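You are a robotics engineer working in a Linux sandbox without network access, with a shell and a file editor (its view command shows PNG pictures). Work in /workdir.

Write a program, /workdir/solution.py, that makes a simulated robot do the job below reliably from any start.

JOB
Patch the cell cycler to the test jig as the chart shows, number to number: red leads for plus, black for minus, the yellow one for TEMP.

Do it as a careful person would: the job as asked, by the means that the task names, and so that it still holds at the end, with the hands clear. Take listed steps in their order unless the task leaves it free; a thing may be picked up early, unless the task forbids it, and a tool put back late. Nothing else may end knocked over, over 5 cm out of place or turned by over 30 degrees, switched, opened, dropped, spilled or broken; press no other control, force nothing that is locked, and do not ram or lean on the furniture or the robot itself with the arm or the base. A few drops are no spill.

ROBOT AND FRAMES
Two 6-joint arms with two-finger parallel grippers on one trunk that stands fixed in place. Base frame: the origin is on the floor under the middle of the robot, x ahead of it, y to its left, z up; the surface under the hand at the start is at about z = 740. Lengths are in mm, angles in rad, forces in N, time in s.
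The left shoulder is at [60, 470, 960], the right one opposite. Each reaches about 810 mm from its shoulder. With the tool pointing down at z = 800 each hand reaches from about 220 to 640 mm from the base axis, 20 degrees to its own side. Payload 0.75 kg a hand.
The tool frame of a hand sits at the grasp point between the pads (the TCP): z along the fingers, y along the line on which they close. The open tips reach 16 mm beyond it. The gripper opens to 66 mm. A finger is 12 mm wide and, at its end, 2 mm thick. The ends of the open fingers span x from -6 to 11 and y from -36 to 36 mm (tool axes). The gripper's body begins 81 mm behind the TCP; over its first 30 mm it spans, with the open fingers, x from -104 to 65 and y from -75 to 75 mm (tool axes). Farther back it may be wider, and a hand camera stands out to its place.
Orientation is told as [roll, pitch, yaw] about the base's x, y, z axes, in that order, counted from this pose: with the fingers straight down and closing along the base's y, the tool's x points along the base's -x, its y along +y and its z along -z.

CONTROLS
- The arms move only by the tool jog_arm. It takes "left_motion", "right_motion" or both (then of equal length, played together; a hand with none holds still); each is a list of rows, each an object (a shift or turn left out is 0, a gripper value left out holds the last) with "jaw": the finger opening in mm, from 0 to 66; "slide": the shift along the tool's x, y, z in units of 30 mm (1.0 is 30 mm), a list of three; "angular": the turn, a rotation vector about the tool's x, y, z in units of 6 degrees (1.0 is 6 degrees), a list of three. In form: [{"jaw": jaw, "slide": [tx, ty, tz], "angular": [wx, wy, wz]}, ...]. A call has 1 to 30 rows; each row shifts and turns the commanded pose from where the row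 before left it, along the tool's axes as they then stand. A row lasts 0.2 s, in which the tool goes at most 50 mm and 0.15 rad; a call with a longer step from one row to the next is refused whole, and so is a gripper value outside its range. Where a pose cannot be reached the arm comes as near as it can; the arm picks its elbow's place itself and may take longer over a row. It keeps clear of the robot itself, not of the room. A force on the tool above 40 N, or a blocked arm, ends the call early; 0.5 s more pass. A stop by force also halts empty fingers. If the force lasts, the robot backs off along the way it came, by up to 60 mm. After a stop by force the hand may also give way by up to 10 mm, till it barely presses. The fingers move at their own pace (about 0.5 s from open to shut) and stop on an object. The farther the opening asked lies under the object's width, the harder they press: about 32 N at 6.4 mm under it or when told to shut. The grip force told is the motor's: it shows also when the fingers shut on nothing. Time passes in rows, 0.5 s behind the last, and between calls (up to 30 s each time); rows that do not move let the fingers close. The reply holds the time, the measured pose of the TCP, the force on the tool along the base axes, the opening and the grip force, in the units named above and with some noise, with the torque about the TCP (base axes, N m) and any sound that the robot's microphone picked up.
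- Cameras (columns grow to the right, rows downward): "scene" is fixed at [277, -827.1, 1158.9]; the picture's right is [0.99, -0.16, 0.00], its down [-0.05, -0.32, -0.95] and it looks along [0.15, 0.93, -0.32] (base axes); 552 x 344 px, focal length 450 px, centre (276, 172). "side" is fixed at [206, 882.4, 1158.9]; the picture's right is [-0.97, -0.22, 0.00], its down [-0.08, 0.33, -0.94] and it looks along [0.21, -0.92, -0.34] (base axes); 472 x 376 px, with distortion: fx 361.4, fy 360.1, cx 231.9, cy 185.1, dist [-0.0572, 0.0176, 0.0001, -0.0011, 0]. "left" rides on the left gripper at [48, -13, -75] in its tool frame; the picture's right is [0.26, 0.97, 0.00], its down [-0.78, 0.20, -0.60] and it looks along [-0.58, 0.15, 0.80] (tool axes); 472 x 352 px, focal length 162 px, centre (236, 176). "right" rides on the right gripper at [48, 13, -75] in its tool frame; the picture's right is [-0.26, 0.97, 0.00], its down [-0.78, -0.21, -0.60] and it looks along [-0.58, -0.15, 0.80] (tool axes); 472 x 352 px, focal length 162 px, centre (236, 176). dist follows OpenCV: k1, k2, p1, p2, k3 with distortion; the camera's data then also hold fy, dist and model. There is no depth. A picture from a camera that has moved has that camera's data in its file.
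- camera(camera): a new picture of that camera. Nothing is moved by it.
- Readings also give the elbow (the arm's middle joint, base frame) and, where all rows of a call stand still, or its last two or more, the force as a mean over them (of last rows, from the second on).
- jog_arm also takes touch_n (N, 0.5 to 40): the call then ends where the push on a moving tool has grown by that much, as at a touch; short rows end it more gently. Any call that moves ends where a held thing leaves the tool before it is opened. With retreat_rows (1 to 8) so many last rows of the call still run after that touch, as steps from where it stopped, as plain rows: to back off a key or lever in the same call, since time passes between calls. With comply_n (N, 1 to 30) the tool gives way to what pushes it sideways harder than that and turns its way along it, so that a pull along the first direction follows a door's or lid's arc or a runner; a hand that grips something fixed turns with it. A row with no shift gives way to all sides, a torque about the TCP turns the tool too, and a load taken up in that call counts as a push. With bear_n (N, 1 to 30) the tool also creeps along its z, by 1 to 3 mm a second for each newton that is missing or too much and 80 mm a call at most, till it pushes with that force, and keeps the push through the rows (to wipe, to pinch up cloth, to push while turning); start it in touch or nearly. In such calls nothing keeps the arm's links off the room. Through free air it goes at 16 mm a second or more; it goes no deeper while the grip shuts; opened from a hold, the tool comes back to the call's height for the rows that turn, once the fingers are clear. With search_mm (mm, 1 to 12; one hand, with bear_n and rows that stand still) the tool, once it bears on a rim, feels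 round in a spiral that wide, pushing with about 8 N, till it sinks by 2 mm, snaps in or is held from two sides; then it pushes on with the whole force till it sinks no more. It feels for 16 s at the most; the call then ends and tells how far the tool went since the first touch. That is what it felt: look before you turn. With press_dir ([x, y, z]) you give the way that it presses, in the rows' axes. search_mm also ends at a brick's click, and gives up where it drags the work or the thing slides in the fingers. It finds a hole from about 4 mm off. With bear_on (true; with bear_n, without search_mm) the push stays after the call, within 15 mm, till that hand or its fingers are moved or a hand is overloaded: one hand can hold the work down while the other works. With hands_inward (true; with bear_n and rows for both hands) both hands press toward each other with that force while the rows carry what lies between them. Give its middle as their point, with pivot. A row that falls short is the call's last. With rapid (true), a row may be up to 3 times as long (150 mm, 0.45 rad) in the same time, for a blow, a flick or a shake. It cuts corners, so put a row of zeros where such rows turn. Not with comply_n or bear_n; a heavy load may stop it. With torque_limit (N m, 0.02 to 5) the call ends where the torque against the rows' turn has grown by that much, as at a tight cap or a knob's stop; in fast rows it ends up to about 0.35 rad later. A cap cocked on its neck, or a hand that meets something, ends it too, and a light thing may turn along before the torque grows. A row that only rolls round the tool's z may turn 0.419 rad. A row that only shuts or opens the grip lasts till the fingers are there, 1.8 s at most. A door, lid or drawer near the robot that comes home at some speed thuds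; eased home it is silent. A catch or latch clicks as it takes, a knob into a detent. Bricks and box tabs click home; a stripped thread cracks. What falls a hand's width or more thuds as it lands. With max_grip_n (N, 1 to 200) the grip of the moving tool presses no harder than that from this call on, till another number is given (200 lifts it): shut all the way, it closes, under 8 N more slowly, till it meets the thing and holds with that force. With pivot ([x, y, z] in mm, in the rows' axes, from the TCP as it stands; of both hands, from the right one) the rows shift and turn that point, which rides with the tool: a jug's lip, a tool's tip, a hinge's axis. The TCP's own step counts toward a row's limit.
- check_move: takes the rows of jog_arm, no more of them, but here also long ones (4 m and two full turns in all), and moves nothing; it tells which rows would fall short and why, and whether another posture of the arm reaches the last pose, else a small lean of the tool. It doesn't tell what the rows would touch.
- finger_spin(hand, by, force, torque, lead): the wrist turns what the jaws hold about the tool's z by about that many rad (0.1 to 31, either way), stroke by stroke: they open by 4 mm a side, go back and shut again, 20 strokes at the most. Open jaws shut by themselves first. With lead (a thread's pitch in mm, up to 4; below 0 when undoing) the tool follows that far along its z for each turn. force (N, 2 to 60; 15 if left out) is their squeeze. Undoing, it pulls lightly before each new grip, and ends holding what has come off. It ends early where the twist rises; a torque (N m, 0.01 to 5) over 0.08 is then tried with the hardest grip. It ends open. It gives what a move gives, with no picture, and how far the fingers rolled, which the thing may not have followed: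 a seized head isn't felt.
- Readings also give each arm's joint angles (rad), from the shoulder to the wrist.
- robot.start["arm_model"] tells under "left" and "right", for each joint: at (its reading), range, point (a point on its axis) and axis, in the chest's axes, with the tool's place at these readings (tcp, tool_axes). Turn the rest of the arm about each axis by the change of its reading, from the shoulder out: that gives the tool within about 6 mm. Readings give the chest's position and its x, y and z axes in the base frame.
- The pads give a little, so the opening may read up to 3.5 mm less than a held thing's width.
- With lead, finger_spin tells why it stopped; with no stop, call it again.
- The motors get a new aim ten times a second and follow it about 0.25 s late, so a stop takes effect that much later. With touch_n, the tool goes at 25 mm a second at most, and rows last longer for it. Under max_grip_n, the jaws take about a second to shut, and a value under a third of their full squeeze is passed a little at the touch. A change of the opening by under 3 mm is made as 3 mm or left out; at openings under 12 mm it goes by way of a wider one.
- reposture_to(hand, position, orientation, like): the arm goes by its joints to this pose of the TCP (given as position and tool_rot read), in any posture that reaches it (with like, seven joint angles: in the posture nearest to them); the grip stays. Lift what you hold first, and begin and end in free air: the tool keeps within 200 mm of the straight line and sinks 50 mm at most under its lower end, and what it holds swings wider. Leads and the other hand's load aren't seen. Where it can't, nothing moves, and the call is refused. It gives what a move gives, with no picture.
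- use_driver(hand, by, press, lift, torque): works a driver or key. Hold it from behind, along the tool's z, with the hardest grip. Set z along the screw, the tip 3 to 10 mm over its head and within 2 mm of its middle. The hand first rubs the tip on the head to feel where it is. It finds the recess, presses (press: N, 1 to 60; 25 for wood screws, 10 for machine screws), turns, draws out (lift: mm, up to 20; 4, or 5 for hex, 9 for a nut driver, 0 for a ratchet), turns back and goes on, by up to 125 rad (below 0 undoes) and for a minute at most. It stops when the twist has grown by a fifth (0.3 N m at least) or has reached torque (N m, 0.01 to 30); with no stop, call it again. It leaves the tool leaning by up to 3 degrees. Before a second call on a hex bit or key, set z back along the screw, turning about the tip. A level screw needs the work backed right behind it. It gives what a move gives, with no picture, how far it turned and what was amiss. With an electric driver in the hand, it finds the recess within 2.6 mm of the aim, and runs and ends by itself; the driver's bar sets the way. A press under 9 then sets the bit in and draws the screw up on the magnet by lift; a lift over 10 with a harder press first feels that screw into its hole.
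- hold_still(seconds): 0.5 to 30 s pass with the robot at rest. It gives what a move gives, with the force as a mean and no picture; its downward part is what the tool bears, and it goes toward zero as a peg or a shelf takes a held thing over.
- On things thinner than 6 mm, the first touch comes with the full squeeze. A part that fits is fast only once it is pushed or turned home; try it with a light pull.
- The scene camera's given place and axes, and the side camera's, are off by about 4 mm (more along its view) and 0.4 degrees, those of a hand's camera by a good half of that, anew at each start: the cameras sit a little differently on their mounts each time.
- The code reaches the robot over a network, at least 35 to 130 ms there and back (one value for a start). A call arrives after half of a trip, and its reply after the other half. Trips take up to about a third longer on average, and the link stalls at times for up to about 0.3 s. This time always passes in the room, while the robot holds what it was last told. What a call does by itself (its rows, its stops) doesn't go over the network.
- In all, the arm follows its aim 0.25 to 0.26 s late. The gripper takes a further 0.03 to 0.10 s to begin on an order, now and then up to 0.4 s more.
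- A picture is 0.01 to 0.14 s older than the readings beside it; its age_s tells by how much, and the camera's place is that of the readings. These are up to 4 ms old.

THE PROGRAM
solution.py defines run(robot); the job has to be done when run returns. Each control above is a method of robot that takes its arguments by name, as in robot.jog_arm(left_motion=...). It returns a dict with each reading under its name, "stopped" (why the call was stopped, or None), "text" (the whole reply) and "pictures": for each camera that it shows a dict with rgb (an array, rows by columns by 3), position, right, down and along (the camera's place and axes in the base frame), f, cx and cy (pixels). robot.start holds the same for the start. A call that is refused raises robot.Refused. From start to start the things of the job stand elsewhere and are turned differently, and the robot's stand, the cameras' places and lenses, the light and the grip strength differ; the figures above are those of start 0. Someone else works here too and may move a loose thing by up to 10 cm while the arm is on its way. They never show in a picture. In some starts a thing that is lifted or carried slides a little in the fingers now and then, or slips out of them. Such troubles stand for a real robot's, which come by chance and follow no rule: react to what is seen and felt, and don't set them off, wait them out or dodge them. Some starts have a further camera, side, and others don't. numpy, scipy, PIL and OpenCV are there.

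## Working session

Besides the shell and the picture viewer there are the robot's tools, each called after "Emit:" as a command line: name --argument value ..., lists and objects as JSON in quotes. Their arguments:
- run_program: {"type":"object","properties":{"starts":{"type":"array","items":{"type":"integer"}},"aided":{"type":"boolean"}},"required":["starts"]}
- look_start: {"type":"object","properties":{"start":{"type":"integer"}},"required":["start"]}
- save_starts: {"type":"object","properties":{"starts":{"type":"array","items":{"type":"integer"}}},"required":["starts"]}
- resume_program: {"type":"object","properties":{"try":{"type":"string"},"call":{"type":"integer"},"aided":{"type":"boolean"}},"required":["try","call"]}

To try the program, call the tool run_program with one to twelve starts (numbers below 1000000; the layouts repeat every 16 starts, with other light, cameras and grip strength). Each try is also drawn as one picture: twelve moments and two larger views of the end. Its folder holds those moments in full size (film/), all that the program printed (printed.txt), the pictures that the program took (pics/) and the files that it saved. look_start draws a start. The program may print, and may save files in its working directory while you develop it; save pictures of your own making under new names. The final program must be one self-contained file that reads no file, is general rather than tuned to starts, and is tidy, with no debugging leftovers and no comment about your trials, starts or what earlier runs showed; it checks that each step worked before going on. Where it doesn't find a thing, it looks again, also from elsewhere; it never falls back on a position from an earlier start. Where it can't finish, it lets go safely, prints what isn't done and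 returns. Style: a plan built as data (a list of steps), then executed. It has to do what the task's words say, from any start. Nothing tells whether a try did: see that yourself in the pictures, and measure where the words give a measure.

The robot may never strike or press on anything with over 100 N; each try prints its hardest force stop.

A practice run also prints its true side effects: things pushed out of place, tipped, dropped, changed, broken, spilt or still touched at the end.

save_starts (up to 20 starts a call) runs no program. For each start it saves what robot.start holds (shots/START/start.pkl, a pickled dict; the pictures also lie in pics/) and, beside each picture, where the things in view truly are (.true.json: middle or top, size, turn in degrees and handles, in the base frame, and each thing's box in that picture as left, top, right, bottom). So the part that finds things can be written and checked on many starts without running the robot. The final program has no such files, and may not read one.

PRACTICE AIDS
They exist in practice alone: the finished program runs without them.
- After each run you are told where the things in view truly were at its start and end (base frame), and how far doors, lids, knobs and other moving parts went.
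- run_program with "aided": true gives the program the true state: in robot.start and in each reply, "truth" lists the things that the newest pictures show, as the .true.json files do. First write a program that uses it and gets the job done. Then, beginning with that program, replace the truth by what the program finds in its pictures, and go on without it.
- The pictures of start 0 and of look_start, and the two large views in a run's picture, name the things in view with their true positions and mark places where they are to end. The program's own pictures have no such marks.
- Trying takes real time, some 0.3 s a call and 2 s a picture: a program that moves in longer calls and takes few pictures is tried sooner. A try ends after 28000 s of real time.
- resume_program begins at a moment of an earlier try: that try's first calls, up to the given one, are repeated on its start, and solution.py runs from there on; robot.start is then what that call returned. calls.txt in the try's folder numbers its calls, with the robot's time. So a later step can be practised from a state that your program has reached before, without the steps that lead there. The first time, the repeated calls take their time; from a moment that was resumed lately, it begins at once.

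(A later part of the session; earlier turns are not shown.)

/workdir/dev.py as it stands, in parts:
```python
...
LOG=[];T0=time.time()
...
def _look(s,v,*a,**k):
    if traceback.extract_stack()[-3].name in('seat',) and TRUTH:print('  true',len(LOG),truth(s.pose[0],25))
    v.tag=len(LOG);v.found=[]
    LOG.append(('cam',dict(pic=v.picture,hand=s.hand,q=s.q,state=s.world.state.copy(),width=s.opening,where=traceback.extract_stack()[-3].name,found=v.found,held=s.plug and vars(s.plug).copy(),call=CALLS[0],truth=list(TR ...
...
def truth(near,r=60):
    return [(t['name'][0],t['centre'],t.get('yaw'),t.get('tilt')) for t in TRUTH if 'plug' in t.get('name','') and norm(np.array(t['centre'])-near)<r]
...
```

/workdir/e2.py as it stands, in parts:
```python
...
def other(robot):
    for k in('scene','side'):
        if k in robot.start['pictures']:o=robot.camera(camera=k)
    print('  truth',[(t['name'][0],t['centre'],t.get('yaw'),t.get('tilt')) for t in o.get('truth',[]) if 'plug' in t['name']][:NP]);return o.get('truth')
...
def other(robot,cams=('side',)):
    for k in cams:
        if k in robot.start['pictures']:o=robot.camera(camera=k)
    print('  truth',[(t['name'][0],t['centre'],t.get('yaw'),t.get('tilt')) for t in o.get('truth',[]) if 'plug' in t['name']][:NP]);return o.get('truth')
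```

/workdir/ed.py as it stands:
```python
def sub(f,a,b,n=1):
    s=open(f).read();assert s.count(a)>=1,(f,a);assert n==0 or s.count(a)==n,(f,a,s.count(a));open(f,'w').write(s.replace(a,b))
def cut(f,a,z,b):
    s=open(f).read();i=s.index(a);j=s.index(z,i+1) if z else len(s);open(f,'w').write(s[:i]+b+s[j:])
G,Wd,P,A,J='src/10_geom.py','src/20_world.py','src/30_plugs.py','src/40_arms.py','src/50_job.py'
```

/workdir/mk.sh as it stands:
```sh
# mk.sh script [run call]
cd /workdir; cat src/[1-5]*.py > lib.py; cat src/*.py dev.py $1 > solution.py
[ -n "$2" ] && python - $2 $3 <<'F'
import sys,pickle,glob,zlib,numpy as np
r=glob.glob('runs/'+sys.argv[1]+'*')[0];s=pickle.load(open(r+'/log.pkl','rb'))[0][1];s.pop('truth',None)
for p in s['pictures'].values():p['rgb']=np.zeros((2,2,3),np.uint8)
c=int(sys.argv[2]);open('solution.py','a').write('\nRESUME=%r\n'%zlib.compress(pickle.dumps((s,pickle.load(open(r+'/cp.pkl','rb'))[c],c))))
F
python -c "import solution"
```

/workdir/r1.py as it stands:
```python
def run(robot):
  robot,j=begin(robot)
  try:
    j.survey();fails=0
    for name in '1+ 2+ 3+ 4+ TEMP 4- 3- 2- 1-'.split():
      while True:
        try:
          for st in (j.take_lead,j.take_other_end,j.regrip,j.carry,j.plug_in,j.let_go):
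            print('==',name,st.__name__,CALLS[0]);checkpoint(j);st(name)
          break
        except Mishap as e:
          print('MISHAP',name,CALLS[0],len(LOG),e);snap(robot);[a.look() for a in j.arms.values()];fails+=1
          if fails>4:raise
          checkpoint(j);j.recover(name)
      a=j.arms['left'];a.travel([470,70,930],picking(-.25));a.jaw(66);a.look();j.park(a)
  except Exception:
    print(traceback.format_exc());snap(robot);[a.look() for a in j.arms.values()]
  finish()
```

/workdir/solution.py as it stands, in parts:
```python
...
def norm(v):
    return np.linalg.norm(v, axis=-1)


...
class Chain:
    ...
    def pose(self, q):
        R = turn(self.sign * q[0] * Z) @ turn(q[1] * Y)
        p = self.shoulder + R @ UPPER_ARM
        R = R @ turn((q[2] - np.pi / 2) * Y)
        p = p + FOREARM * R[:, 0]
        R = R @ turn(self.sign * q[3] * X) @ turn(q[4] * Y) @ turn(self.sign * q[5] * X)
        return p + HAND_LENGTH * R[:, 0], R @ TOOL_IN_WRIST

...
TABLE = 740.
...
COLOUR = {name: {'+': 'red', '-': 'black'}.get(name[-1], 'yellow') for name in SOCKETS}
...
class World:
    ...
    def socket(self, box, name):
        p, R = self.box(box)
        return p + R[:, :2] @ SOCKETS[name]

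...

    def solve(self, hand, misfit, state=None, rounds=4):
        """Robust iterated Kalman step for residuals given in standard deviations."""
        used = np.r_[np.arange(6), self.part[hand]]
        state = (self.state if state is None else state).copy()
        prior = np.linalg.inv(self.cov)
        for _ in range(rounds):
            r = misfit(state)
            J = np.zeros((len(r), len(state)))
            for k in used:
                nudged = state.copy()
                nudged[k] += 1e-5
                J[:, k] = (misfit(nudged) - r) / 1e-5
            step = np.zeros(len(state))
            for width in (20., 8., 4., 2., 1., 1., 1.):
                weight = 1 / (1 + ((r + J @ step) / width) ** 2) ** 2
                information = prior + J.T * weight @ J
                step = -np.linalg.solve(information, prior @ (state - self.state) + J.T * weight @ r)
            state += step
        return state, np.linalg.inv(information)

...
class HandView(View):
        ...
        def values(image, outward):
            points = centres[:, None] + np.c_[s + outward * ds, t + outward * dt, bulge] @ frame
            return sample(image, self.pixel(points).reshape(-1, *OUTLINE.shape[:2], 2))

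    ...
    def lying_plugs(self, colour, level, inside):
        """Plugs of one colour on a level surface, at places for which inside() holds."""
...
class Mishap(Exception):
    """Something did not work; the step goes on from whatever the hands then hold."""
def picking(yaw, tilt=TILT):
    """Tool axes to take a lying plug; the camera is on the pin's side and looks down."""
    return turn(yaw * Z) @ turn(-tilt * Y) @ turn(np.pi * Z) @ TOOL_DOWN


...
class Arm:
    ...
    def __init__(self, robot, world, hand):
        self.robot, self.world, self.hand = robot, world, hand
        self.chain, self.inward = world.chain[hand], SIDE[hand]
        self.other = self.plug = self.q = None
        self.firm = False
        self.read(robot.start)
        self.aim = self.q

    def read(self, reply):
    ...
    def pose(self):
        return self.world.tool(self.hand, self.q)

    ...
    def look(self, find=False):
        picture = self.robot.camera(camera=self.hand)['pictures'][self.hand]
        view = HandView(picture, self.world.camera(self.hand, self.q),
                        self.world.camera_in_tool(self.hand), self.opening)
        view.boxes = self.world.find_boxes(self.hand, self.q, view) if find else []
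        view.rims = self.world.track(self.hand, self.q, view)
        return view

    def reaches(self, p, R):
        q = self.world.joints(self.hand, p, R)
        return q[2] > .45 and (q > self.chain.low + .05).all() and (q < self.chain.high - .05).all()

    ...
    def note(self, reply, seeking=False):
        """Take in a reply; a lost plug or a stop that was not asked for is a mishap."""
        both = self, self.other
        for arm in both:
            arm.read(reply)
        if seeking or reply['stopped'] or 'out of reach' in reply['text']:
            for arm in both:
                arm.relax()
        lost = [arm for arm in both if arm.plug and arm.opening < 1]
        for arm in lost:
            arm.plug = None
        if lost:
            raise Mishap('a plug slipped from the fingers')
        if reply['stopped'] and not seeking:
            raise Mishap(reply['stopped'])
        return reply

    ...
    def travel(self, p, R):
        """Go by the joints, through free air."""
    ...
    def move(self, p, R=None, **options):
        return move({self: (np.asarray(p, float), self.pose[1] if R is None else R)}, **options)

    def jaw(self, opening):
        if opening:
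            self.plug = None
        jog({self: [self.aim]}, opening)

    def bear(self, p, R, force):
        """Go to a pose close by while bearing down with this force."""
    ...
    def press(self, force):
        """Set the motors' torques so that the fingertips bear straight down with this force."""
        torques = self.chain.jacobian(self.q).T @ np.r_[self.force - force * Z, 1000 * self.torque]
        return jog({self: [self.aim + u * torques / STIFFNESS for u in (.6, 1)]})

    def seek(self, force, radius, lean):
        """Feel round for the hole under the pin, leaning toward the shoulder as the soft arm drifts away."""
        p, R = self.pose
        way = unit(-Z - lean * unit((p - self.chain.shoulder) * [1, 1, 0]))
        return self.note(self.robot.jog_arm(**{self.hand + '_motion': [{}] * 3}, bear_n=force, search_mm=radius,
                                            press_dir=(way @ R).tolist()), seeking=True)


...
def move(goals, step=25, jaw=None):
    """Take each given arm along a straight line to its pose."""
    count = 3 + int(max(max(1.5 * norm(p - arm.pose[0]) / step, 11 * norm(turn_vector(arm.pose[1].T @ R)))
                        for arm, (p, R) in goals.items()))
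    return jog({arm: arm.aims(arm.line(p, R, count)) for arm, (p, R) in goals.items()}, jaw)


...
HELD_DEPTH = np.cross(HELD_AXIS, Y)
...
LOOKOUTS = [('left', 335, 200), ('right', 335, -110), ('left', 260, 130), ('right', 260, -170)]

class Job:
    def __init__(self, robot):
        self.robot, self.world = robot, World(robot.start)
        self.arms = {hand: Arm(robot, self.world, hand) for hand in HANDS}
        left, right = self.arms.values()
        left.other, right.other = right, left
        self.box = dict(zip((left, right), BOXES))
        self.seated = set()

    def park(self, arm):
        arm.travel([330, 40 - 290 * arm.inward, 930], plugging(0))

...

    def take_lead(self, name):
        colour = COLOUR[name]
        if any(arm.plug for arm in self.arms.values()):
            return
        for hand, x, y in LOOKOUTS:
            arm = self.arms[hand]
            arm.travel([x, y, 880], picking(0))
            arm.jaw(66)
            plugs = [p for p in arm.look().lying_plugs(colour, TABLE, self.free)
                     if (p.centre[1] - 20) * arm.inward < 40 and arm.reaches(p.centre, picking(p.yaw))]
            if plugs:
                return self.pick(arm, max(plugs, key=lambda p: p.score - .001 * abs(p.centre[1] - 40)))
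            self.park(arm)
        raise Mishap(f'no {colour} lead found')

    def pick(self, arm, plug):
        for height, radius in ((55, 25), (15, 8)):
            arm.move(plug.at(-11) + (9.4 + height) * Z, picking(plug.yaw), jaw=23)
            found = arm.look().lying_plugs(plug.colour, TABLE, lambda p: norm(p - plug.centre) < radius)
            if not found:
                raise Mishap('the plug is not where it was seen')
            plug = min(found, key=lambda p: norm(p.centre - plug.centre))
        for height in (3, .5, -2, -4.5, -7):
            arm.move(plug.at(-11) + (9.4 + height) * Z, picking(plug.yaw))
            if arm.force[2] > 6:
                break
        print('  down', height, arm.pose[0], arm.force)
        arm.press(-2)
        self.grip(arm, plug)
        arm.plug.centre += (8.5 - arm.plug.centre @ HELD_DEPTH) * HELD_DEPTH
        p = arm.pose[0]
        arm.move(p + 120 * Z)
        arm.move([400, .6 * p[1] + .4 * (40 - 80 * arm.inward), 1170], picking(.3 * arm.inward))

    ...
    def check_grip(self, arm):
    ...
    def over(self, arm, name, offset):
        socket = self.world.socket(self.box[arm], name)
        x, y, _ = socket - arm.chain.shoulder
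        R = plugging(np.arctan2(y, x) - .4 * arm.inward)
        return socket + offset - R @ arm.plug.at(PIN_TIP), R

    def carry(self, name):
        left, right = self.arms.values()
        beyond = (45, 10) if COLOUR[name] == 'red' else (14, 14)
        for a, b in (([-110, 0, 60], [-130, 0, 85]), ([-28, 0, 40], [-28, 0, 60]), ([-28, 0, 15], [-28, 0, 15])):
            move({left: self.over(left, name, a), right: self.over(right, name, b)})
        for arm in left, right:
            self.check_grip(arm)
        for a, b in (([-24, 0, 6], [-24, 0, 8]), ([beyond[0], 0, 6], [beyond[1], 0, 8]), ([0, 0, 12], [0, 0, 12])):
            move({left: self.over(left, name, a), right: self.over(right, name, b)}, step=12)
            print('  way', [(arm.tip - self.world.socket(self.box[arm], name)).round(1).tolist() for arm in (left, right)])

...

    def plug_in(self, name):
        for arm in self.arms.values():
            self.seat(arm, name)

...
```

View /workdir/v/m.png

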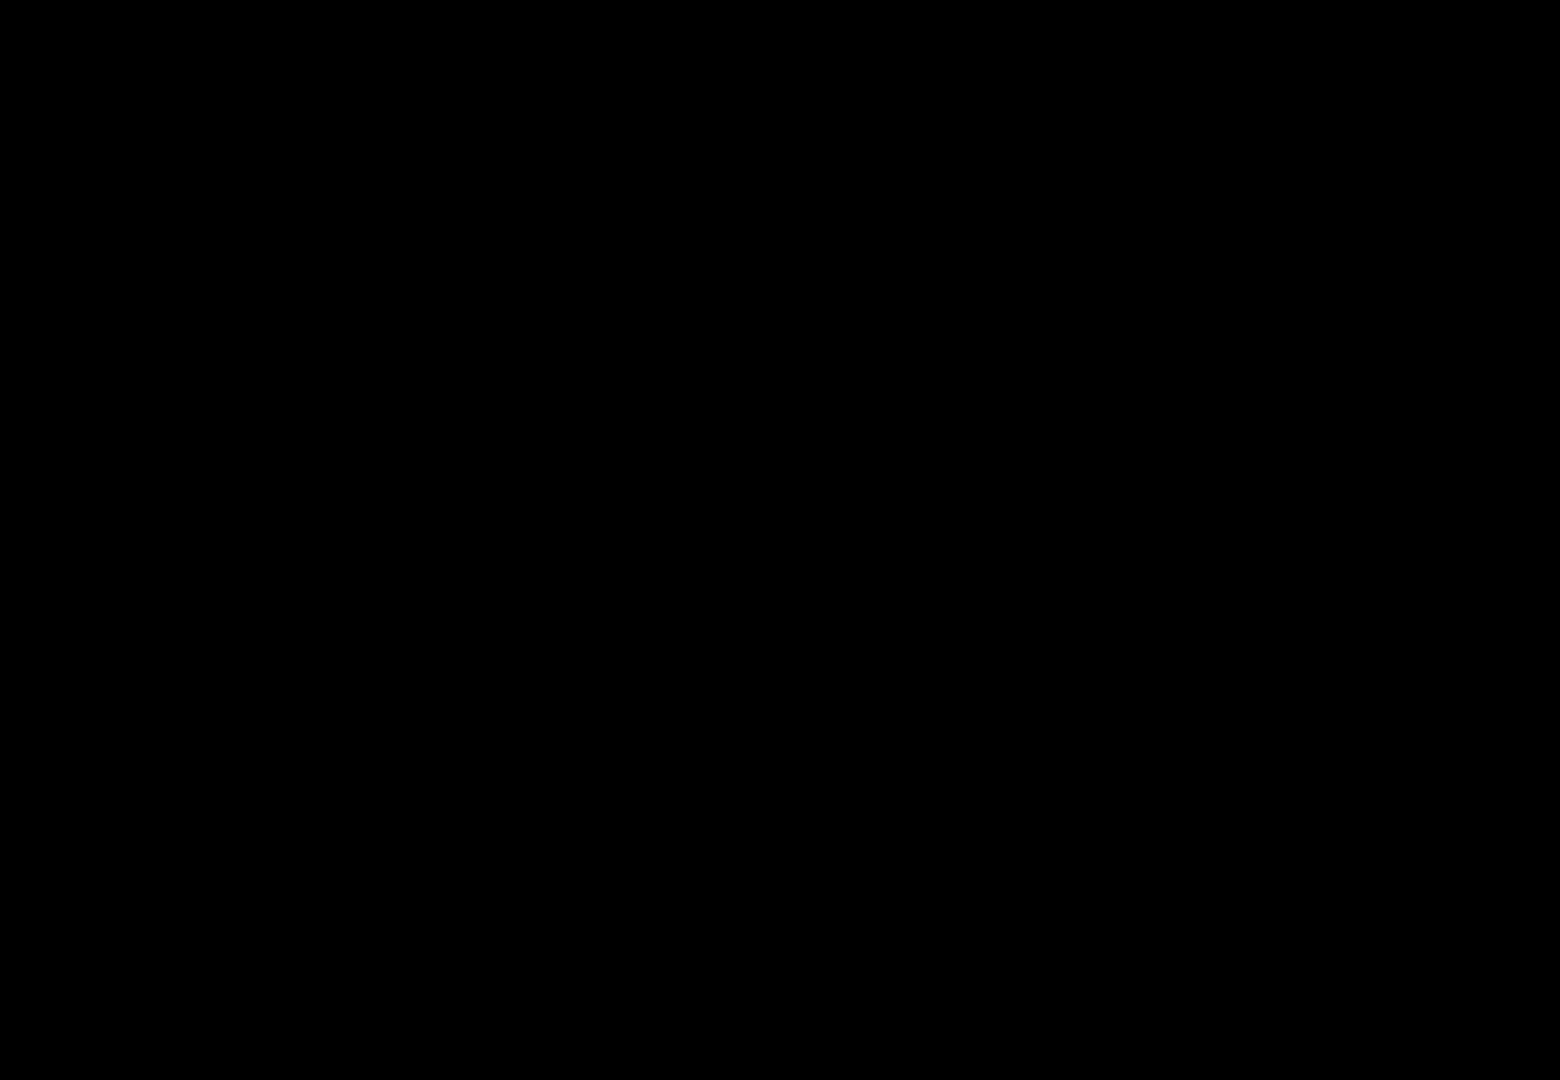

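```bash
cd /workdir && cp -r src old/src_020 && sed -n '/^def trial/,/^def run/p' runs/019_start3/solution.py | cut -c1-250; python - <<'E'
from ed import *
sub(A,"        self.firm = False\n","        self.firm = self.snapped = False\n")
sub(A,"""        for arm in both:
            arm.read(reply)
""","""        for arm in both:
            arm.read(reply)
        self.snapped |= 'snap' in reply['text']
""")
sub(Wd,'''    def solve(self''','''    def jostle(self, box):
        """A box that was touched may have shifted a little."""
        self.cov[self.part[box], self.part[box]] += np.array([1.5, 1.5, .012]) ** 2

    def solve(self''')
cut(J,"    def take_lead","    def pick(",'''    def take_lead(self, name):
        colour = COLOUR[name]
        if any(arm.plug for arm in self.arms.values()):
            return
        for hand, x, y in LOOKOUTS:
            arm = self.arms[hand]
            arm.travel([x, y, 880], picking(0))
            arm.jaw(66)
            view = arm.look()
            plugs = view.lying_plugs(colour, TABLE, self.free)
            near = [p for p in plugs if p.centre[1] * arm.inward < 70 and arm.reaches(p.centre, picking(p.yaw))]
            if near:
                print('  merit', [(round(p.centre[1]), round(self.merit(arm, view, p, plugs), 2)) for p in near])
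                return self.pick(arm, max(near, key=lambda p: self.merit(arm, view, p, plugs)))
            self.park(arm)
        raise Mishap(f'no {colour} lead found')

    def merit(self, arm, view, plug, plugs):
        """Taken by its inner plug, a lead later arches away from the sockets instead of sagging onto them."""
        beside = plug.centre - 33 * arm.inward * np.cross(Z, plug.axis)
        inner = any(norm(other.centre - beside) < 20 for other in plugs)
        return float(plug.score + .5 * inner - .001 * abs(plug.centre[1] - 40))

''')
cut(J,"    def carry","    def plug_in",'''    def offset(self, arm, name):
        return arm.tip - self.world.socket(self.box[arm], name)

    def carry(self, name):
        left, right = self.arms.values()
        for a, b in (([-110, 0, 70], [-130, 0, 95]), ([-15, 0, 60], [-15, 0, 85]), ([-15, 0, 15], [-15, 0, 15])):
            move({left: self.over(left, name, a), right: self.over(right, name, b)})
        for arm in left, right:
            self.check_grip(arm)
        move({arm: self.over(arm, name, 12 * Z) for arm in (left, right)}, step=12)

    def hover(self, arm, name):
        bias = np.zeros(3)
        self.check_grip(arm)
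        for attempt in range(4):
            if attempt:
                arm.move(*self.over(arm, name, 12 * Z - bias))
            arm.move(*self.over(arm, name, 4 * Z - bias), step=8)
            view = arm.look()
            miss = self.offset(arm, name) * [1, 1, 0]
            print('  hover', arm.hand, self.offset(arm, name), view.rims[self.box[arm], name], sum(view.rims.values()))
            if norm(miss) < 1.4 + .3 * attempt:
                break
            bias += .6 * miss

    def seat(self, arm, name):
        box = self.box[arm]
        self.hover(arm, name)
        arm.firm = arm.snapped = False
        for radius in (4, 6):
            arm.seek(8, radius, .2)
            self.world.jostle(box)
            arm.look()
            print('  seek', arm.hand, self.offset(arm, name), arm.snapped)
            if self.offset(arm, name)[2] < -3:
                break
        for shift, forces in PUSHES:
            at = self.offset(arm, name)
            if arm.snapped or not -17 < at[2] < -3 or norm(at[:2]) > 7:
                break
            p, R = self.over(arm, name, at[2] * Z)
            arm.bear(p + shift * R @ HELD_DEPTH, R, 9)
            for force in forces:
                if not arm.snapped:
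                    arm.press(force)
            self.world.jostle(box)
            arm.look()
            print('  push', arm.hand, shift, self.offset(arm, name), arm.force, arm.snapped)
        if not arm.snapped:
            raise Mishap(f'the plug did not go into {name} of the {box}')
        arm.press(2)
        arm.firm = True
        self.seated.add((box, name))

''')
sub(J,"\n\nclass Job:","PUSHES = [(0, (16, 21)), (0, (21, 25)), (2.5, (18, 23)), (-2.5, (18, 23)), (1, (22, 27)), (-1.5, (22, 27)), (4.5, (18, 23)), (-4.5, (18, 23))]\n\n\nclass Job:")
sub('dev.py',"in('seat',)","in('seat','hover')")
sub('dev.py',"print('  true',len(LOG),truth(s.pose[0],25))","print('  T%d'%len(LOG),*['%d,%d,%d t%d y%d'%(*t[1],t[3] or 0,t[2] or 0) for t in truth(s.pose[0],25)],end='')")
E
sed -i "s/'1+ 2+ 3+ 4+ TEMP 4- 3- 2- 1-'/'1+ 2+ 3+ 4+ TEMP 4- 3- 2- 1-'/; s/if fails>4:raise/if fails>2:raise/" r1.py; sh mk.sh r1.py
```

```text
def trial(j,a,name,err,lean):
    box=j.box[a];u=unit(a.pose[1][:,2]*[1,1,0]);v=np.cross(Z,u);F=np.array([u,v,Z])
    off=np.array(err)@F;at=lambda:F@(a.tip-j.world.socket(box,name))
    mid=lambda:F@(a.pose[0]+a.pose[1]@a.plug.centre-j.world.socket(box,name))
    a.move(*j.over(a,name,off+12*Z));j.check_grip(a)
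    a.move(*j.over(a,name,off+2.5*Z),step=8);t=LOG[-1][1]['time_s'];print(a.hand,err,lean,tilt(a),at(),end=' ')
    r=a.seek(8,4,lean);print('t%.0f'%(r['time_s']-t),tilt(a),at(),mid()[0].round(1),end=' ')
    if at()[2]<-2:
        a.bear(*j.over(a,name,(at()[2]-1)*Z),8);print('centred',tilt(a),at(),mid()[0].round(1),end=' ')
        a.press(15);print('pressed',tilt(a),at(),end=' ')
        a.press(0)
    print()
    a.move(*j.over(a,name,at()*[1,1,0]@F+25*Z),step=10)
def run(robot):
```

Emit:
run_program --starts '[0,1,2,3,4,5,6,7]' --aided true

```text
start 0: the program ran to its end; ended at 199 s after 131 calls; force stops 0; side effects: patch red a is still touched; picture: runs/021_start0/film.png
truly, at the start (base frame, mm): red lead middle [297.0, 329.0, 742.0]; red plug middle [412.0, 335.0, 746.0], turned 85.0 degrees; red plug middle [409.0, 302.0, 746.0], turned 85.0 degrees; black lead middle [304.0, 254.0, 742.0]; black plug middle [418.0, 265.0, 746.0], turned 88.0 degrees; black plug middle [417.0, 232.0, 746.0], turned 88.0 degrees; red lead middle [312.0, 187.0, 742.0]; red plug middle [425.0, 200.0, 746.0], turned 88.0 degrees; red plug middle [425.0, 167.0, 746.0], turned 88.0 degrees; black lead middle [284.0, 102.0, 742.0]; black plug middle [397.0, 129.0, 746.0], turned 97.0 degrees; black plug middle [397.0, 96.0, 746.0], turned 90.0 degrees; yellow lead middle [296.0, 57.0, 743.0]; yellow plug middle [407.0, 63.0, 746.0], turned 82.0 degrees; yellow plug middle [411.0, 29.0, 746.0], turned 84.0 degrees; red lead middle [312.0, -16.0, 742.0]
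truly, at the end (base frame, mm): red lead middle [297.0, 329.0, 742.0]; red plug middle [412.0, 335.0, 746.0], turned 85.0 degrees; red plug middle [409.0, 302.0, 746.0], turned 85.0 degrees; black lead middle [304.0, 254.0, 742.0]; black plug middle [418.0, 265.0, 746.0], turned 88.0 degrees; black plug middle [417.0, 232.0, 746.0], turned 88.0 degrees; red lead middle [312.0, 187.0, 742.0]; red plug middle [425.0, 200.0, 746.0], turned 88.0 degrees; red plug middle [425.0, 167.0, 746.0], turned 88.0 degrees; black lead middle [284.0, 102.0, 742.0]; black plug middle [397.0, 129.0, 746.0], turned 97.0 degrees; black plug middle [397.0, 96.0, 746.0], turned 90.0 degrees; yellow lead middle [296.0, 57.0, 743.0]; yellow plug middle [407.0, 63.0, 746.0], turned 82.0 degrees; yellow plug middle [411.0, 29.0, 746.0], turned 84.0 degrees; red lead middle [366.0, 29.0, 1045.0]

start 1: the program ran to its end; ended at 341 s after 226 calls; force stops 0; side effects: patch red b is still touched; picture: runs/021_start1/film.png
truly, at the start (base frame, mm): red lead middle [312.0, 314.0, 742.0]; red plug middle [425.0, 330.0, 746.0], turned 90.0 degrees; red plug middle [425.0, 298.0, 746.0], turned 90.0 degrees; black lead middle [321.0, 259.0, 742.0]; black plug middle [436.0, 264.0, 746.0], turned 84.0 degrees; black plug middle [432.0, 231.0, 746.0], turned 84.0 degrees; red lead middle [273.0, 190.0, 742.0]; red plug middle [387.0, 198.0, 746.0], turned 86.0 degrees; red plug middle [385.0, 165.0, 746.0], turned 86.0 degrees; black lead middle [320.0, 120.0, 742.0]; black plug middle [434.0, 130.0, 746.0], turned 86.0 degrees; black plug middle [432.0, 97.0, 746.0], turned 86.0 degrees; yellow lead middle [291.0, 42.0, 742.0]; yellow plug middle [404.0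, 61.0, 746.0], turned 91.0 degrees; yellow plug middle [405.0, 28.0, 746.0], turned 91.0 degrees; red lead middle [299.0, -20.0, 742.0]
truly, at the end (base frame, mm): red lead middle [312.0, 314.0, 742.0]; red plug middle [425.0, 330.0, 746.0], turned 90.0 degrees; red plug middle [425.0, 298.0, 746.0], turned 90.0 degrees; black lead middle [321.0, 259.0, 742.0]; black plug middle [436.0, 264.0, 746.0], turned 84.0 degrees; black plug middle [432.0, 231.0, 746.0], turned 84.0 degrees; red lead middle [372.0, 34.0, 1037.0]; red plug middle [364.0, 33.0, 840.0], turned -29.0 degrees; red plug middle [353.0, 69.0, 1152.0], turned -112.0 degrees; black lead middle [320.0, 120.0, 742.0]; black plug middle [434.0, 130.0, 746.0], turned 86.0 degrees; black plug middle [432.0, 97.0, 746.0], turned 86.0 degrees; yellow lead middle [291.0, 42.0, 742.0]; yellow plug middle [404.0, 61.0, 746.0], turned 91.0 degrees; yellow plug middle [405.0, 28.0, 746.0], turned 91.0 degrees; red lead middle [595.0, 142.0, 837.0]

start 2: the program ran to its end; ended at 204 s after 135 calls; force stops 0; side effects: patch red a is still touched; patch red b is still touched; picture: runs/021_start2/film.png
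truly, at the start (base frame, mm): red lead middle [318.0, 293.0, 742.0]; red plug middle [427.0, 329.0, 746.0], turned 100.0 degrees; red plug middle [433.0, 296.0, 746.0], turned 100.0 degrees; black lead middle [321.0, 242.0, 742.0]; black plug middle [434.0, 260.0, 746.0], turned 91.0 degrees; black plug middle [435.0, 227.0, 746.0], turned 91.0 degrees; red lead middle [297.0, 183.0, 742.0]; red plug middle [411.0, 197.0, 746.0], turned 89.0 degrees; red plug middle [410.0, 164.0, 746.0], turned 89.0 degrees; black lead middle [307.0, 109.0, 742.0]; black plug middle [419.0, 131.0, 746.0], turned 93.0 degrees; black plug middle [421.0, 98.0, 746.0], turned 93.0 degrees; yellow lead middle [290.0, 37.0, 742.0]; yellow plug middle [401.0, 65.0, 746.0], turned 96.0 degrees; yellow plug middle [404.0, 32.0, 746.0], turned 96.0 degrees; red lead middle [312.0, -16.0, 742.0]
truly, at the end (base frame, mm): red lead middle [318.0, 293.0, 742.0]; red plug middle [427.0, 329.0, 746.0], turned 100.0 degrees; red plug middle [433.0, 296.0, 746.0], turned 100.0 degrees; black lead middle [321.0, 242.0, 742.0]; black plug middle [434.0, 260.0, 746.0], turned 91.0 degrees; black plug middle [435.0, 227.0, 746.0], turned 91.0 degrees; red lead middle [297.0, 183.0, 742.0]; red plug middle [411.0, 197.0, 746.0], turned 89.0 degrees; red plug middle [410.0, 164.0, 746.0], turned 89.0 degrees; black lead middle [307.0, 109.0, 742.0]; black plug middle [419.0, 131.0, 746.0], turned 93.0 degrees; black plug middle [421.0, 98.0, 746.0], turned 93.0 degrees; yellow lead middle [290.0, 37.0, 742.0]; yellow plug middle [401.0, 65.0, 746.0], turned 96.0 degrees; yellow plug middle [404.0, 32.0, 746.0], turned 96.0 degrees; red lead middle [421.0, 57.0, 1109.0]

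start 3: the program ran to its end; ended at 168 s after 101 calls; force stops 0; side effects: patch red a is still touched; patch red b is still touched; picture: runs/021_start3/film.png
truly, at the start (base frame, mm): red lead middle [284.0, 322.0, 742.0]; red plug middle [398.0, 332.0, 746.0], turned 87.0 degrees; red plug middle [397.0, 299.0, 746.0], turned 87.0 degrees; black lead middle [282.0, 248.0, 742.0]; black plug middle [395.0, 269.0, 746.0], turned 92.0 degrees; black plug middle [396.0, 236.0, 746.0], turned 92.0 degrees; red lead middle [314.0, 188.0, 742.0]; red plug middle [428.0, 206.0, 746.0], turned 91.0 degrees; red plug middle [428.0, 174.0, 746.0], turned 91.0 degrees; black lead middle [308.0, 89.0, 744.0]; black plug middle [416.0, 135.0, 746.0], turned 106.0 degrees; black plug middle [418.0, 103.0, 746.0], turned 100.0 degrees; yellow lead middle [270.0, 39.0, 743.0]; yellow plug middle [379.0, 63.0, 746.0], turned 97.0 degrees; yellow plug middle [387.0, 31.0, 746.0], turned 90.0 degrees; red lead middle [268.0, -27.0, 742.0]
truly, at the end (base frame, mm): red lead middle [284.0, 322.0, 742.0]; red plug middle [398.0, 332.0, 746.0], turned 87.0 degrees; red plug middle [397.0, 299.0, 746.0], turned 87.0 degrees; black lead middle [282.0, 248.0, 742.0]; black plug middle [395.0, 269.0, 746.0], turned 92.0 degrees; black plug middle [396.0, 236.0, 746.0], turned 92.0 degrees; red lead middle [314.0, 188.0, 742.0]; red plug middle [428.0, 206.0, 746.0], turned 91.0 degrees; red plug middle [428.0, 174.0, 746.0], turned 91.0 degrees; black lead middle [308.0, 89.0, 744.0]; black plug middle [416.0, 135.0, 746.0], turned 106.0 degrees; black plug middle [418.0, 103.0, 746.0], turned 100.0 degrees; yellow lead middle [270.0, 39.0, 743.0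]; yellow plug middle [379.0, 63.0, 746.0], turned 97.0 degrees; yellow plug middle [387.0, 31.0, 746.0], turned 90.0 degrees; red lead middle [603.0, 146.0, 848.0]

start 4: the program ran to its end; ended at 214 s after 130 calls; force stops 0; side effects: patch red b is still touched; picture: runs/021_start4/film.png
truly, at the start (base frame, mm): red lead middle [324.0, 311.0, 742.0]; red plug middle [437.0, 331.0, 746.0], turned 92.0 degrees; red plug middle [438.0, 298.0, 746.0], turned 92.0 degrees; black lead middle [312.0, 248.0, 742.0]; black plug middle [425.0, 264.0, 746.0], turned 90.0 degrees; black plug middle [425.0, 232.0, 746.0], turned 90.0 degrees; red lead middle [277.0, 181.0, 742.0]; red plug middle [390.0, 202.0, 746.0], turned 92.0 degrees; red plug middle [391.0, 169.0, 746.0], turned 92.0 degrees; black lead middle [277.0, 121.0, 742.0]; black plug middle [390.0, 139.0, 746.0], turned 91.0 degrees; black plug middle [390.0, 106.0, 746.0], turned 91.0 degrees; yellow lead middle [313.0, 58.0, 742.0]; yellow plug middle [426.0, 75.0, 746.0], turned 90.0 degrees; yellow plug middle [426.0, 43.0, 746.0], turned 90.0 degrees; red lead middle [312.0, -16.0, 742.0]
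truly, at the end (base frame, mm): red lead middle [324.0, 311.0, 742.0]; red plug middle [437.0, 331.0, 746.0], turned 92.0 degrees; red plug middle [438.0, 298.0, 746.0], turned 92.0 degrees; black lead middle [312.0, 248.0, 742.0]; black plug middle [425.0, 264.0, 746.0], turned 90.0 degrees; black plug middle [425.0, 232.0, 746.0], turned 90.0 degrees; red lead middle [277.0, 181.0, 742.0]; red plug middle [390.0, 202.0, 746.0], turned 92.0 degrees; red plug middle [391.0, 169.0, 746.0], turned 92.0 degrees; black lead middle [277.0, 121.0, 742.0]; black plug middle [390.0, 139.0, 746.0], turned 91.0 degrees; black plug middle [390.0, 106.0, 746.0], turned 91.0 degrees; yellow lead middle [313.0, 58.0, 742.0]; yellow plug middle [426.0, 75.0, 746.0], turned 90.0 degrees; yellow plug middle [426.0, 43.0, 746.0], turned 90.0 degrees; red lead middle [368.0, 42.0, 1041.0]

start 5: the program ran to its end; ended at 217 s after 119 calls; force stops 0; side effects: patch red b is still touched; picture: runs/021_start5/film.png
truly, at the start (base frame, mm): red lead middle [303.0, 323.0, 742.0]; red plug middle [417.0, 330.0, 746.0], turned 85.0 degrees; red plug middle [414.0, 297.0, 746.0], turned 85.0 degrees; black lead middle [312.0, 248.0, 742.0]; black plug middle [425.0, 264.0, 746.0], turned 90.0 degrees; black plug middle [425.0, 232.0, 746.0], turned 90.0 degrees; red lead middle [315.0, 179.0, 742.0]; red plug middle [428.0, 196.0, 746.0], turned 91.0 degrees; red plug middle [428.0, 164.0, 746.0], turned 91.0 degrees; black lead middle [314.0, 111.0, 742.0]; black plug middle [426.0, 132.0, 746.0], turned 92.0 degrees; black plug middle [428.0, 99.0, 746.0], turned 92.0 degrees; yellow lead middle [312.0, 50.0, 742.0]; yellow plug middle [425.0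, 66.0, 746.0], turned 90.0 degrees; yellow plug middle [425.0, 34.0, 746.0], turned 90.0 degrees; red lead middle [311.0, -9.0, 742.0]
truly, at the end (base frame, mm): red lead middle [303.0, 323.0, 742.0]; red plug middle [417.0, 330.0, 746.0], turned 85.0 degrees; red plug middle [414.0, 297.0, 746.0], turned 85.0 degrees; black lead middle [312.0, 248.0, 742.0]; black plug middle [425.0, 264.0, 746.0], turned 90.0 degrees; black plug middle [425.0, 232.0, 746.0], turned 90.0 degrees; red lead middle [315.0, 179.0, 742.0]; red plug middle [428.0, 196.0, 746.0], turned 91.0 degrees; red plug middle [428.0, 164.0, 746.0], turned 91.0 degrees; black lead middle [314.0, 111.0, 742.0]; black plug middle [426.0, 132.0, 746.0], turned 92.0 degrees; black plug middle [428.0, 99.0, 746.0], turned 92.0 degrees; yellow lead middle [312.0, 50.0, 742.0]; yellow plug middle [425.0, 66.0, 746.0], turned 90.0 degrees; yellow plug middle [425.0, 34.0, 746.0], turned 90.0 degrees; red lead middle [370.0, 49.0, 1042.0]

start 6: the program ran to its end; ended at 203 s after 133 calls; force stops 0; side effects: patch red a is still touched; picture: runs/021_start6/film.png
truly, at the start (base frame, mm): red lead middle [276.0, 321.0, 742.0]; red plug middle [390.0, 334.0, 746.0], turned 88.0 degrees; red plug middle [389.0, 301.0, 746.0], turned 88.0 degrees; black lead middle [292.0, 260.0, 742.0]; black plug middle [407.0, 263.0, 746.0], turned 83.0 degrees; black plug middle [403.0, 230.0, 746.0], turned 83.0 degrees; red lead middle [310.0, 176.0, 742.0]; red plug middle [423.0, 195.0, 746.0], turned 91.0 degrees; red plug middle [424.0, 162.0, 746.0], turned 91.0 degrees; black lead middle [324.0, 120.0, 742.0]; black plug middle [438.0, 132.0, 746.0], turned 87.0 degrees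; black plug middle [436.0, 99.0, 746.0], turned 87.0 degrees; yellow lead middle [325.0, 50.0, 742.0]; yellow plug middle [438.0, 66.0, 746.0], turned 90.0 degrees; yellow plug middle [438.0, 33.0, 746.0], turned 90.0 degrees; red lead middle [297.0, -24.0, 742.0]
truly, at the end (base frame, mm): red lead middle [276.0, 321.0, 742.0]; red plug middle [390.0, 334.0, 746.0], turned 88.0 degrees; red plug middle [389.0, 301.0, 746.0], turned 88.0 degrees; black lead middle [292.0, 260.0, 742.0]; black plug middle [407.0, 263.0, 746.0], turned 83.0 degrees; black plug middle [403.0, 230.0, 746.0], turned 83.0 degrees; red lead middle [310.0, 176.0, 742.0]; red plug middle [423.0, 195.0, 746.0], turned 91.0 degrees; red plug middle [424.0, 162.0, 746.0], turned 91.0 degrees; black lead middle [324.0, 120.0, 742.0]; black plug middle [438.0, 132.0, 746.0], turned 87.0 degrees; black plug middle [436.0, 99.0, 746.0], turned 87.0 degrees; yellow lead middle [325.0, 50.0, 742.0]; yellow plug middle [438.0, 66.0, 746.0], turned 90.0 degrees; yellow plug middle [438.0, 33.0, 746.0], turned 90.0 degrees; red lead middle [367.0, 29.0, 1045.0]

start 7: the program ran to its end; ended at 315 s after 177 calls; force stops 0; side effects: patch red a is still touched; patch red b is still touched; picture: runs/021_start7/film.png
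truly, at the start (base frame, mm): red lead middle [291.0, 320.0, 742.0]; red plug middle [406.0, 328.0, 746.0], turned 85.0 degrees; red plug middle [403.0, 295.0, 746.0], turned 85.0 degrees; black lead middle [312.0, 248.0, 742.0]; black plug middle [425.0, 264.0, 746.0], turned 90.0 degrees; black plug middle [425.0, 232.0, 746.0], turned 90.0 degrees; red lead middle [307.0, 183.0, 742.0]; red plug middle [420.0, 200.0, 746.0], turned 90.0 degrees; red plug middle [420.0, 167.0, 746.0], turned 90.0 degrees; black lead middle [308.0, 114.0, 743.0]; black plug middle [418.0, 136.0, 746.0], turned 89.0 degrees; black plug middle [424.0, 102.0, 746.0], turned 93.0 degrees; yellow lead middle [261.0, 95.0, 743.0]; yellow plug middle [370.0, 59.0, 746.0], turned 68.0 degrees; yellow plug middle [356.0, 31.0, 746.0], turned 64.0 degrees; red lead middle [350.0, -20.0, 742.0]
truly, at the end (base frame, mm): red lead middle [626.0, 107.0, 842.0]; red plug middle [601.0, -40.0, 806.0], turned -14.0 degrees; red plug middle [554.0, 231.0, 826.0], turned -103.0 degrees; black lead middle [312.0, 248.0, 742.0]; black plug middle [425.0, 264.0, 746.0], turned 90.0 degrees; black plug middle [425.0, 232.0, 746.0], turned 90.0 degrees; red lead middle [611.0, 149.0, 838.0]; red plug middle [596.0, 5.0, 794.0], turned -27.0 degrees; red plug middle [552.0, 277.0, 819.0], turned -81.0 degrees; black lead middle [308.0, 114.0, 743.0]; black plug middle [419.0, 136.0, 746.0], turned 89.0 degrees; black plug middle [424.0, 102.0, 746.0], turned 93.0 degrees; yellow lead middle [261.0, 95.0, 743.0]; yellow plug middle [370.0, 59.0, 746.0], turned 68.0 degrees; yellow plug middle [356.0, 31.0, 746.0], turned 64.0 degrees; red lead middle [350.0, -20.0, 742.0]
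```

```bash
cd /workdir; for r in runs/021*; do echo "## $r $(grep -c let_go $r/printed.txt)"; grep -E 'MISHAP|NOTE|REFUSED|Error|real s' $r/printed.txt | cut -c1-200; done
```

```text
## runs/021_start0 0
MISHAP 1+ 97 98 the plug did not go into 1+ of the cycler
  NOTE 104 jog_arm None ['heard: pop']
MISHAP 1+ 112 113 the hanging plug is not in sight
MISHAP 1+ 123 124 the hanging plug is not in sight
real s 224
## runs/021_start1 1
MISHAP 2+ 186 187 the plug did not go into 2+ of the jig
  NOTE 195 jog_arm None ['heard: pop']
MISHAP 2+ 207 208 the hanging plug is not in sight
MISHAP 2+ 218 219 the hanging plug is not in sight
real s 417
## runs/021_start2 0
  NOTE 50 jog_arm stopped in row 29 (left hand): the arm was blocked; the commanded pose is now the measured one []
MISHAP 1+ 52 53 stopped in row 29 (left hand): the arm was blocked; the commanded pose is now the measured one
  NOTE 58 jog_arm None ['left hand out of reach, approached as far as the arm can: row 2 (row 2: joint 3 at its end (1 is at the shoulder); short by 8.0 mm and 0.017 rad)']
  NOTE 61 jog_arm None ['left hand out of reach, approached as far as the arm can: row 2 (row 2: joint 3 at its end (1 is at the shoulder); short by 5.0 mm and 0.0 rad)']
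  NOTE 64 jog_arm None ['left hand out of reach, approached as far as the arm can: row 2 (row 2: joint 3 at its end (1 is at the shoulder); short by 4.0 mm and 0.0 rad)']
  NOTE 67 jog_arm None ['left hand out of reach, approached as far as the arm can: row 2 (row 2: joint 3 at its end (1 is at the shoulder); short by 4.0 mm and 0.0 rad)']
  NOTE 72 jog_arm None ['left hand out of reach, approached as far as the arm can: row 4 (row 4: joint 3 at its end (1 is at the shoulder); short by 3.0 mm and 0.0 rad)']
  NOTE 75 jog_arm None ['left hand out of reach, approached as far as the arm can: row 1 (row 1: joint 3 at its end (1 is at the shoulder); short by 10.0 mm and 0.017 rad)']
  NOTE 79 jog_arm stopped in row 30 (left hand): the arm was blocked; the commanded pose is now the measured one []
MISHAP 1+ 81 82 stopped in row 30 (left hand): the arm was blocked; the commanded pose is now the measured one
  NOTE 87 jog_arm None ['left hand out of reach, approached as far as the arm can: row 2 (row 2: joint 3 at its end (1 is at the shoulder); short by 9.0 mm and 0.017 rad)']
  NOTE 90 jog_arm None ['left hand out of reach, approached as far as the arm can: row 2 (row 2: joint 3 at its end (1 is at the shoulder); short by 6.0 mm and 0.0 rad)']
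  NOTE 93 jog_arm None ['left hand out of reach, approached as far as the arm can: row 2 (row 2: joint 3 at its end (1 is at the shoulder); short by 4.0 mm and 0.0 rad)']
  NOTE 96 jog_arm None ['left hand out of reach, approached as far as the arm can: row 2 (row 2: joint 3 at its end (1 is at the shoulder); short by 4.0 mm and 0.0 rad)']
  NOTE 101 jog_arm None ['left hand out of reach, approached as far as the arm can: row 4 (row 4: joint 3 at its end (1 is at the shoulder); short by 4.0 mm and 0.0 rad)']
  NOTE 104 jog_arm None ['left hand out of reach, approached as far as the arm can: row 1 (row 1: joint 3 at its end (1 is at the shoulder); short by 9.0 mm and 0.017 rad)']
  NOTE 108 jog_arm None ['left hand out of reach, approached as far as the arm can: row 6 (row 6: joint 3 at its end (1 is at the shoulder); short by 4.0 mm and 0.0 rad)']
  NOTE 111 jog_arm None ['left hand out of reach, approached as far as the arm can: row 1 (row 1: joint 3 at its end (1 is at the shoulder); short by 7.0 mm and 0.0 rad)']
  NOTE 114 jog_arm None ['left hand out of reach, approached as far as the arm can: row 1 (row 1: joint 3 at its end (1 is at the shoulder); short by 6.0 mm and 0.0 rad)']
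  NOTE 118 jog_arm None ['left hand out of reach, approached as far as the arm can: row 3 (row 3: joint 3 at its end (1 is at the shoulder); short by 7.0 mm and 0.0 rad)']
  NOTE 121 jog_arm None ['left hand out of reach, approached as far as the arm can: row 1 (row 1: joint 3 at its end (1 is at the shoulder); short by 13.0 mm and 0.017 rad)']
  NOTE 125 jog_arm stopped in row 30 (left hand): the arm was blocked; the commanded pose is now the measured one []
MISHAP 1+ 127 128 stopped in row 30 (left hand): the arm was blocked; the commanded pose is now the measured one
real s 210
## runs/021_start3 0
MISHAP 1+ 85 86 the plug did not go into 1+ of the jig
  NOTE 95 jog_arm stopped in row 2 (left hand): the arm was blocked; the commanded pose is now the measured one ['heard: pop']
real s 183
## runs/021_start4 0
MISHAP 1+ 89 90 the plug did not go into 1+ of the jig
  NOTE 97 jog_arm None ['heard: pop']
MISHAP 1+ 109 110 the hanging plug is not in sight
MISHAP 1+ 122 123 the hanging plug is not in sight
real s 252
## runs/021_start5 0
MISHAP 1+ 82 83 the plug did not go into 1+ of the jig
  NOTE 89 jog_arm None ['heard: pop']
MISHAP 1+ 100 101 the hanging plug is not in sight
MISHAP 1+ 111 112 the hanging plug is not in sight
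real s 263
## runs/021_start6 0
MISHAP 1+ 97 98 the plug did not go into 1+ of the cycler
  NOTE 106 jog_arm None ['heard: pop']
MISHAP 1+ 114 115 the hanging plug is not in sight
MISHAP 1+ 125 126 the hanging plug is not in sight
real s 213
## runs/021_start7 1
MISHAP 2+ 161 162 the plug did not go into 2+ of the jig
  NOTE 171 jog_arm stopped in row 2 (left hand): the arm was blocked; the commanded pose is now the measured one []
real s 379
```

```bash
cd /workdir && for s in 1 7 0; do echo "## $s"; grep -E 'hover|seek|push|grip |MISHAP' runs/021_start$s/printed.txt | cut -c1-130; done
```

```text
## 1
  grip left (array([ 8.3,  0. , 14.1,  0. , -0. ]), 1.22) 10.2
  grip right (array([10.1,  0. ,  7.7,  0. ,  0.2]), 1.38) 10.2
== 1+ regrip 46
  T55  hover left [0.7 1.4 1.8] 0.9375 4.34375
  T58  hover left [-2.   0.4  0.3] 0.96875 4.8125
  T61  hover left [0.7 0.1 2.4] 0.96875 4.46875
  T65  seek left [-1.2 -0.5 -8.1] False
  T69  push left 0 [-1.1 -0.3 -9.4] [-4.5  0.  20.6] False
  T73  push left 0 [ -2.3  -0.2 -13.7] [ 6.  -2.6 15.1] True
  T77  hover right [-1.1  1.3  2.7] 0.96875 4.8125
  T80  hover right [ 0.2 -2.7  2.3] 0.96875 4.75
  T83  hover right [ 0.4 -0.2  1.9] 0.9375 4.75
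  T87  seek right [ 2.3 -0.1 -7.9] False
  T91  push right 0 [ 2.  -0.4 -8.3] [-3.  -2.4 22.2] False
  T95  push right 0 [ 2.2 -0.2 -9.6] [-1.7 -3.9 23.5] False
  T98  push right 2.5 [  3.1   0.1 -15.6] [-0.2  0.2 15.1] True
  grip left (array([10. ,  0. , 11.1,  0. ,  0.3]), 1.23) 10.2
  grip right (array([11.5,  0. ,  8.5,  0. ,  0.8]), 1.38) 9.9
== 2+ regrip 134
  T143 554,232,835 t1 y-83  hover left [1.  0.5 2.5] 0.96875 6.59375
  T147 552,231,824 t1 y-84  seek left [-0.4 -0.2 -8.4] False
  T150 552,231,819 t1 y-84  push left 0 [ -0.5  -0.2 -13.6] [-2.9  1.  13.4] True
  T154 560,-47,811 t1 y-33  hover right [-0.9  0.5  2.7] 0.96875 6.09375
  T158 566,-45,807 t18 y-25  seek right [ 5.8  2.3 -5.6] False
  T162 565,-45,807 t16 y-22  push right 0 [ 4.   2.5 -6.4] [ 2.9  2.4 19.1] False
  T166 562,-46,807 t11 y-23  push right 0 [ 0.9  1.  -7.7] [ 0.9  0.4 23.4] False
  T170 567,-45,806 t22 y-26  push right 2.5 [ 4.3  2.3 -9.7] [ 3.2  3.2 21.4] False
  T174 563,-47,807 t15 y-24  push right -2.5 [ 1.1  0.6 -9.6] [ 3.3  2.9 20.1] False
  T178 567,-46,805 t26 y-28  push right 1 [  3.1   0.9 -12.8] [ 4.1  2.9 23.9] False
  T182 566,-46,805 t26 y-28  push right -1.5 [  2.1   0.1 -13.8] [ 4.5  1.1 22.4] False
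  T186 573,-45,800 t47 y-39  push right 4.5 [  6.2   0.7 -19.1] [ 2.3  0.8 21.6] False
MISHAP 2+ 186 187 the plug did not go into 2+ of the jig
== 2+ regrip 199
MISHAP 2+ 207 208 the hanging plug is not in sight
MISHAP 2+ 218 219 the hanging plug is not in sight
## 7
  grip left (array([ 9.2,  0. , 11.4, -0. ,  0.5]), 1.23) 10.3
  grip right (array([11.3,  0. ,  6.6,  0. ,  0.4]), 1.4) 10.3
== 1+ regrip 48
  T57 552,277,837 t1 y-81  hover left [0.6 0.4 3.1] 0.96875 4.3125
  T61 551,277,823 t2 y-81  seek left [  0.5  -0.  -10.4] False
  T63 552,277,819 t1 y-81  push left 0 [  0.2   0.1 -14.4] [-3.9  1.7 10.1] True
  T67 596,5,810 t0 y-27  hover right [-0.8 -0.1  2.7] 0.96875 3.84375
  T71 596,5,798 t3 y-26  seek right [ 0.4  0.1 -9.5] False
  T74 596,5,794 t2 y-27  push right 0 [  0.   -0.4 -13.8] [ 0.   0.  14.9] True
  grip left (array([11.5,  0. ,  9.6, -0. ,  0.1]), 1.22) 10.3
  grip right (array([10.1,  0. ,  9.8,  0. ,  0.6]), 1.4) 10.3
== 2+ regrip 109
  T118 551,232,835 t1 y-104  hover left [-0.3  1.   1.9] 0.96875 6.34375
  T122 552,231,819 t0 y-103  seek left [  1.   -0.2 -14.2] True
  T126 590,-40,814 t1 y-14  hover right [-0.4  1.6  5. ] 0.9375 5.625
  T129 592,-43,814 t1 y-14  hover right [ 1.2 -1.2  5.1] 1.0 5.6875
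  T133 594,-44,808 t2 y-9  seek right [ 3.5 -1.  -8.1] False
  T137 593,-43,808 t3 y-9  push right 0 [ 2.6 -1.7 -8.9] [-2.8 -2.4 20.6] False
  T141 594,-43,808 t4 y-10  push right 0 [ 2.9 -1.4 -9.9] [ 2.1 -0.6 21.4] False
  T145 596,-43,807 t9 y-11  push right 2.5 [  4.1  -1.1 -11.6] [-2.8 -3.5 22.5] False
  T149 591,-43,808 t2 y-10  push right -2.5 [  1.2  -1.5 -12.5] [-0.6 -2.6 23.1] False
  T153 594,-43,807 t7 y-12  push right 1 [  2.6  -1.7 -16. ] [-0.8 -0.7 25. ] False
  T157 594,-42,807 t8 y-11  push right -1.5 [  2.6  -0.5 -17. ] [ 2.6  0.4 25. ] False
  T161 600,-40,806 t22 y-14  push right 4.5 [  5.3  -0.3 -20. ] [-3.5 -4.9 24.5] False
MISHAP 2+ 161 162 the plug did not go into 2+ of the jig
## 0
  grip left (array([10.3,  0. , 11.4,  0. ,  0.3]), 1.22) 10.4
  grip right (array([8.5, 0. , 8.3, 0. , 0.4]), 1.42) 10.4
== 1+ regrip 49
  T58  hover left [ 1.8 -0.2  4.7] 1.0 4.25
  T61  hover left [1.  1.3 5.5] 1.0 4.28125
  T65  seek left [-0.6  0.2 -9.2] False
  T69  push left 0 [  0.    0.1 -10.5] [-4.5  2.6 20.6] False
  T73  push left 0 [ -0.3   0.2 -11.3] [-0.6  0.3 18.9] False
  T77  push left 2.5 [ -0.2   0.  -14.8] [-12.3   2.9  26.5] False
  T81  push left -2.5 [ -0.    0.1 -14.9] [ 0.2  1.5 24.2] False
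  T85  push left 1 [  0.7   0.3 -15.2] [-10.6   3.1  27.6] False
  T89  push left -1.5 [  0.2   0.4 -15.4] [ 1.   1.2 23.6] False
  T93  push left 4.5 [  1.6   0.1 -16.2] [-13.1   3.4  29.6] False
  T97  push left -4.5 [  1.3   0.5 -16.4] [ 0.9 -0.8 23.8] False
MISHAP 1+ 97 98 the plug did not go into 1+ of the cycler
== 1+ regrip 106
MISHAP 1+ 112 113 the hanging plug is not in sight
MISHAP 1+ 123 124 the hanging plug is not in sight
```

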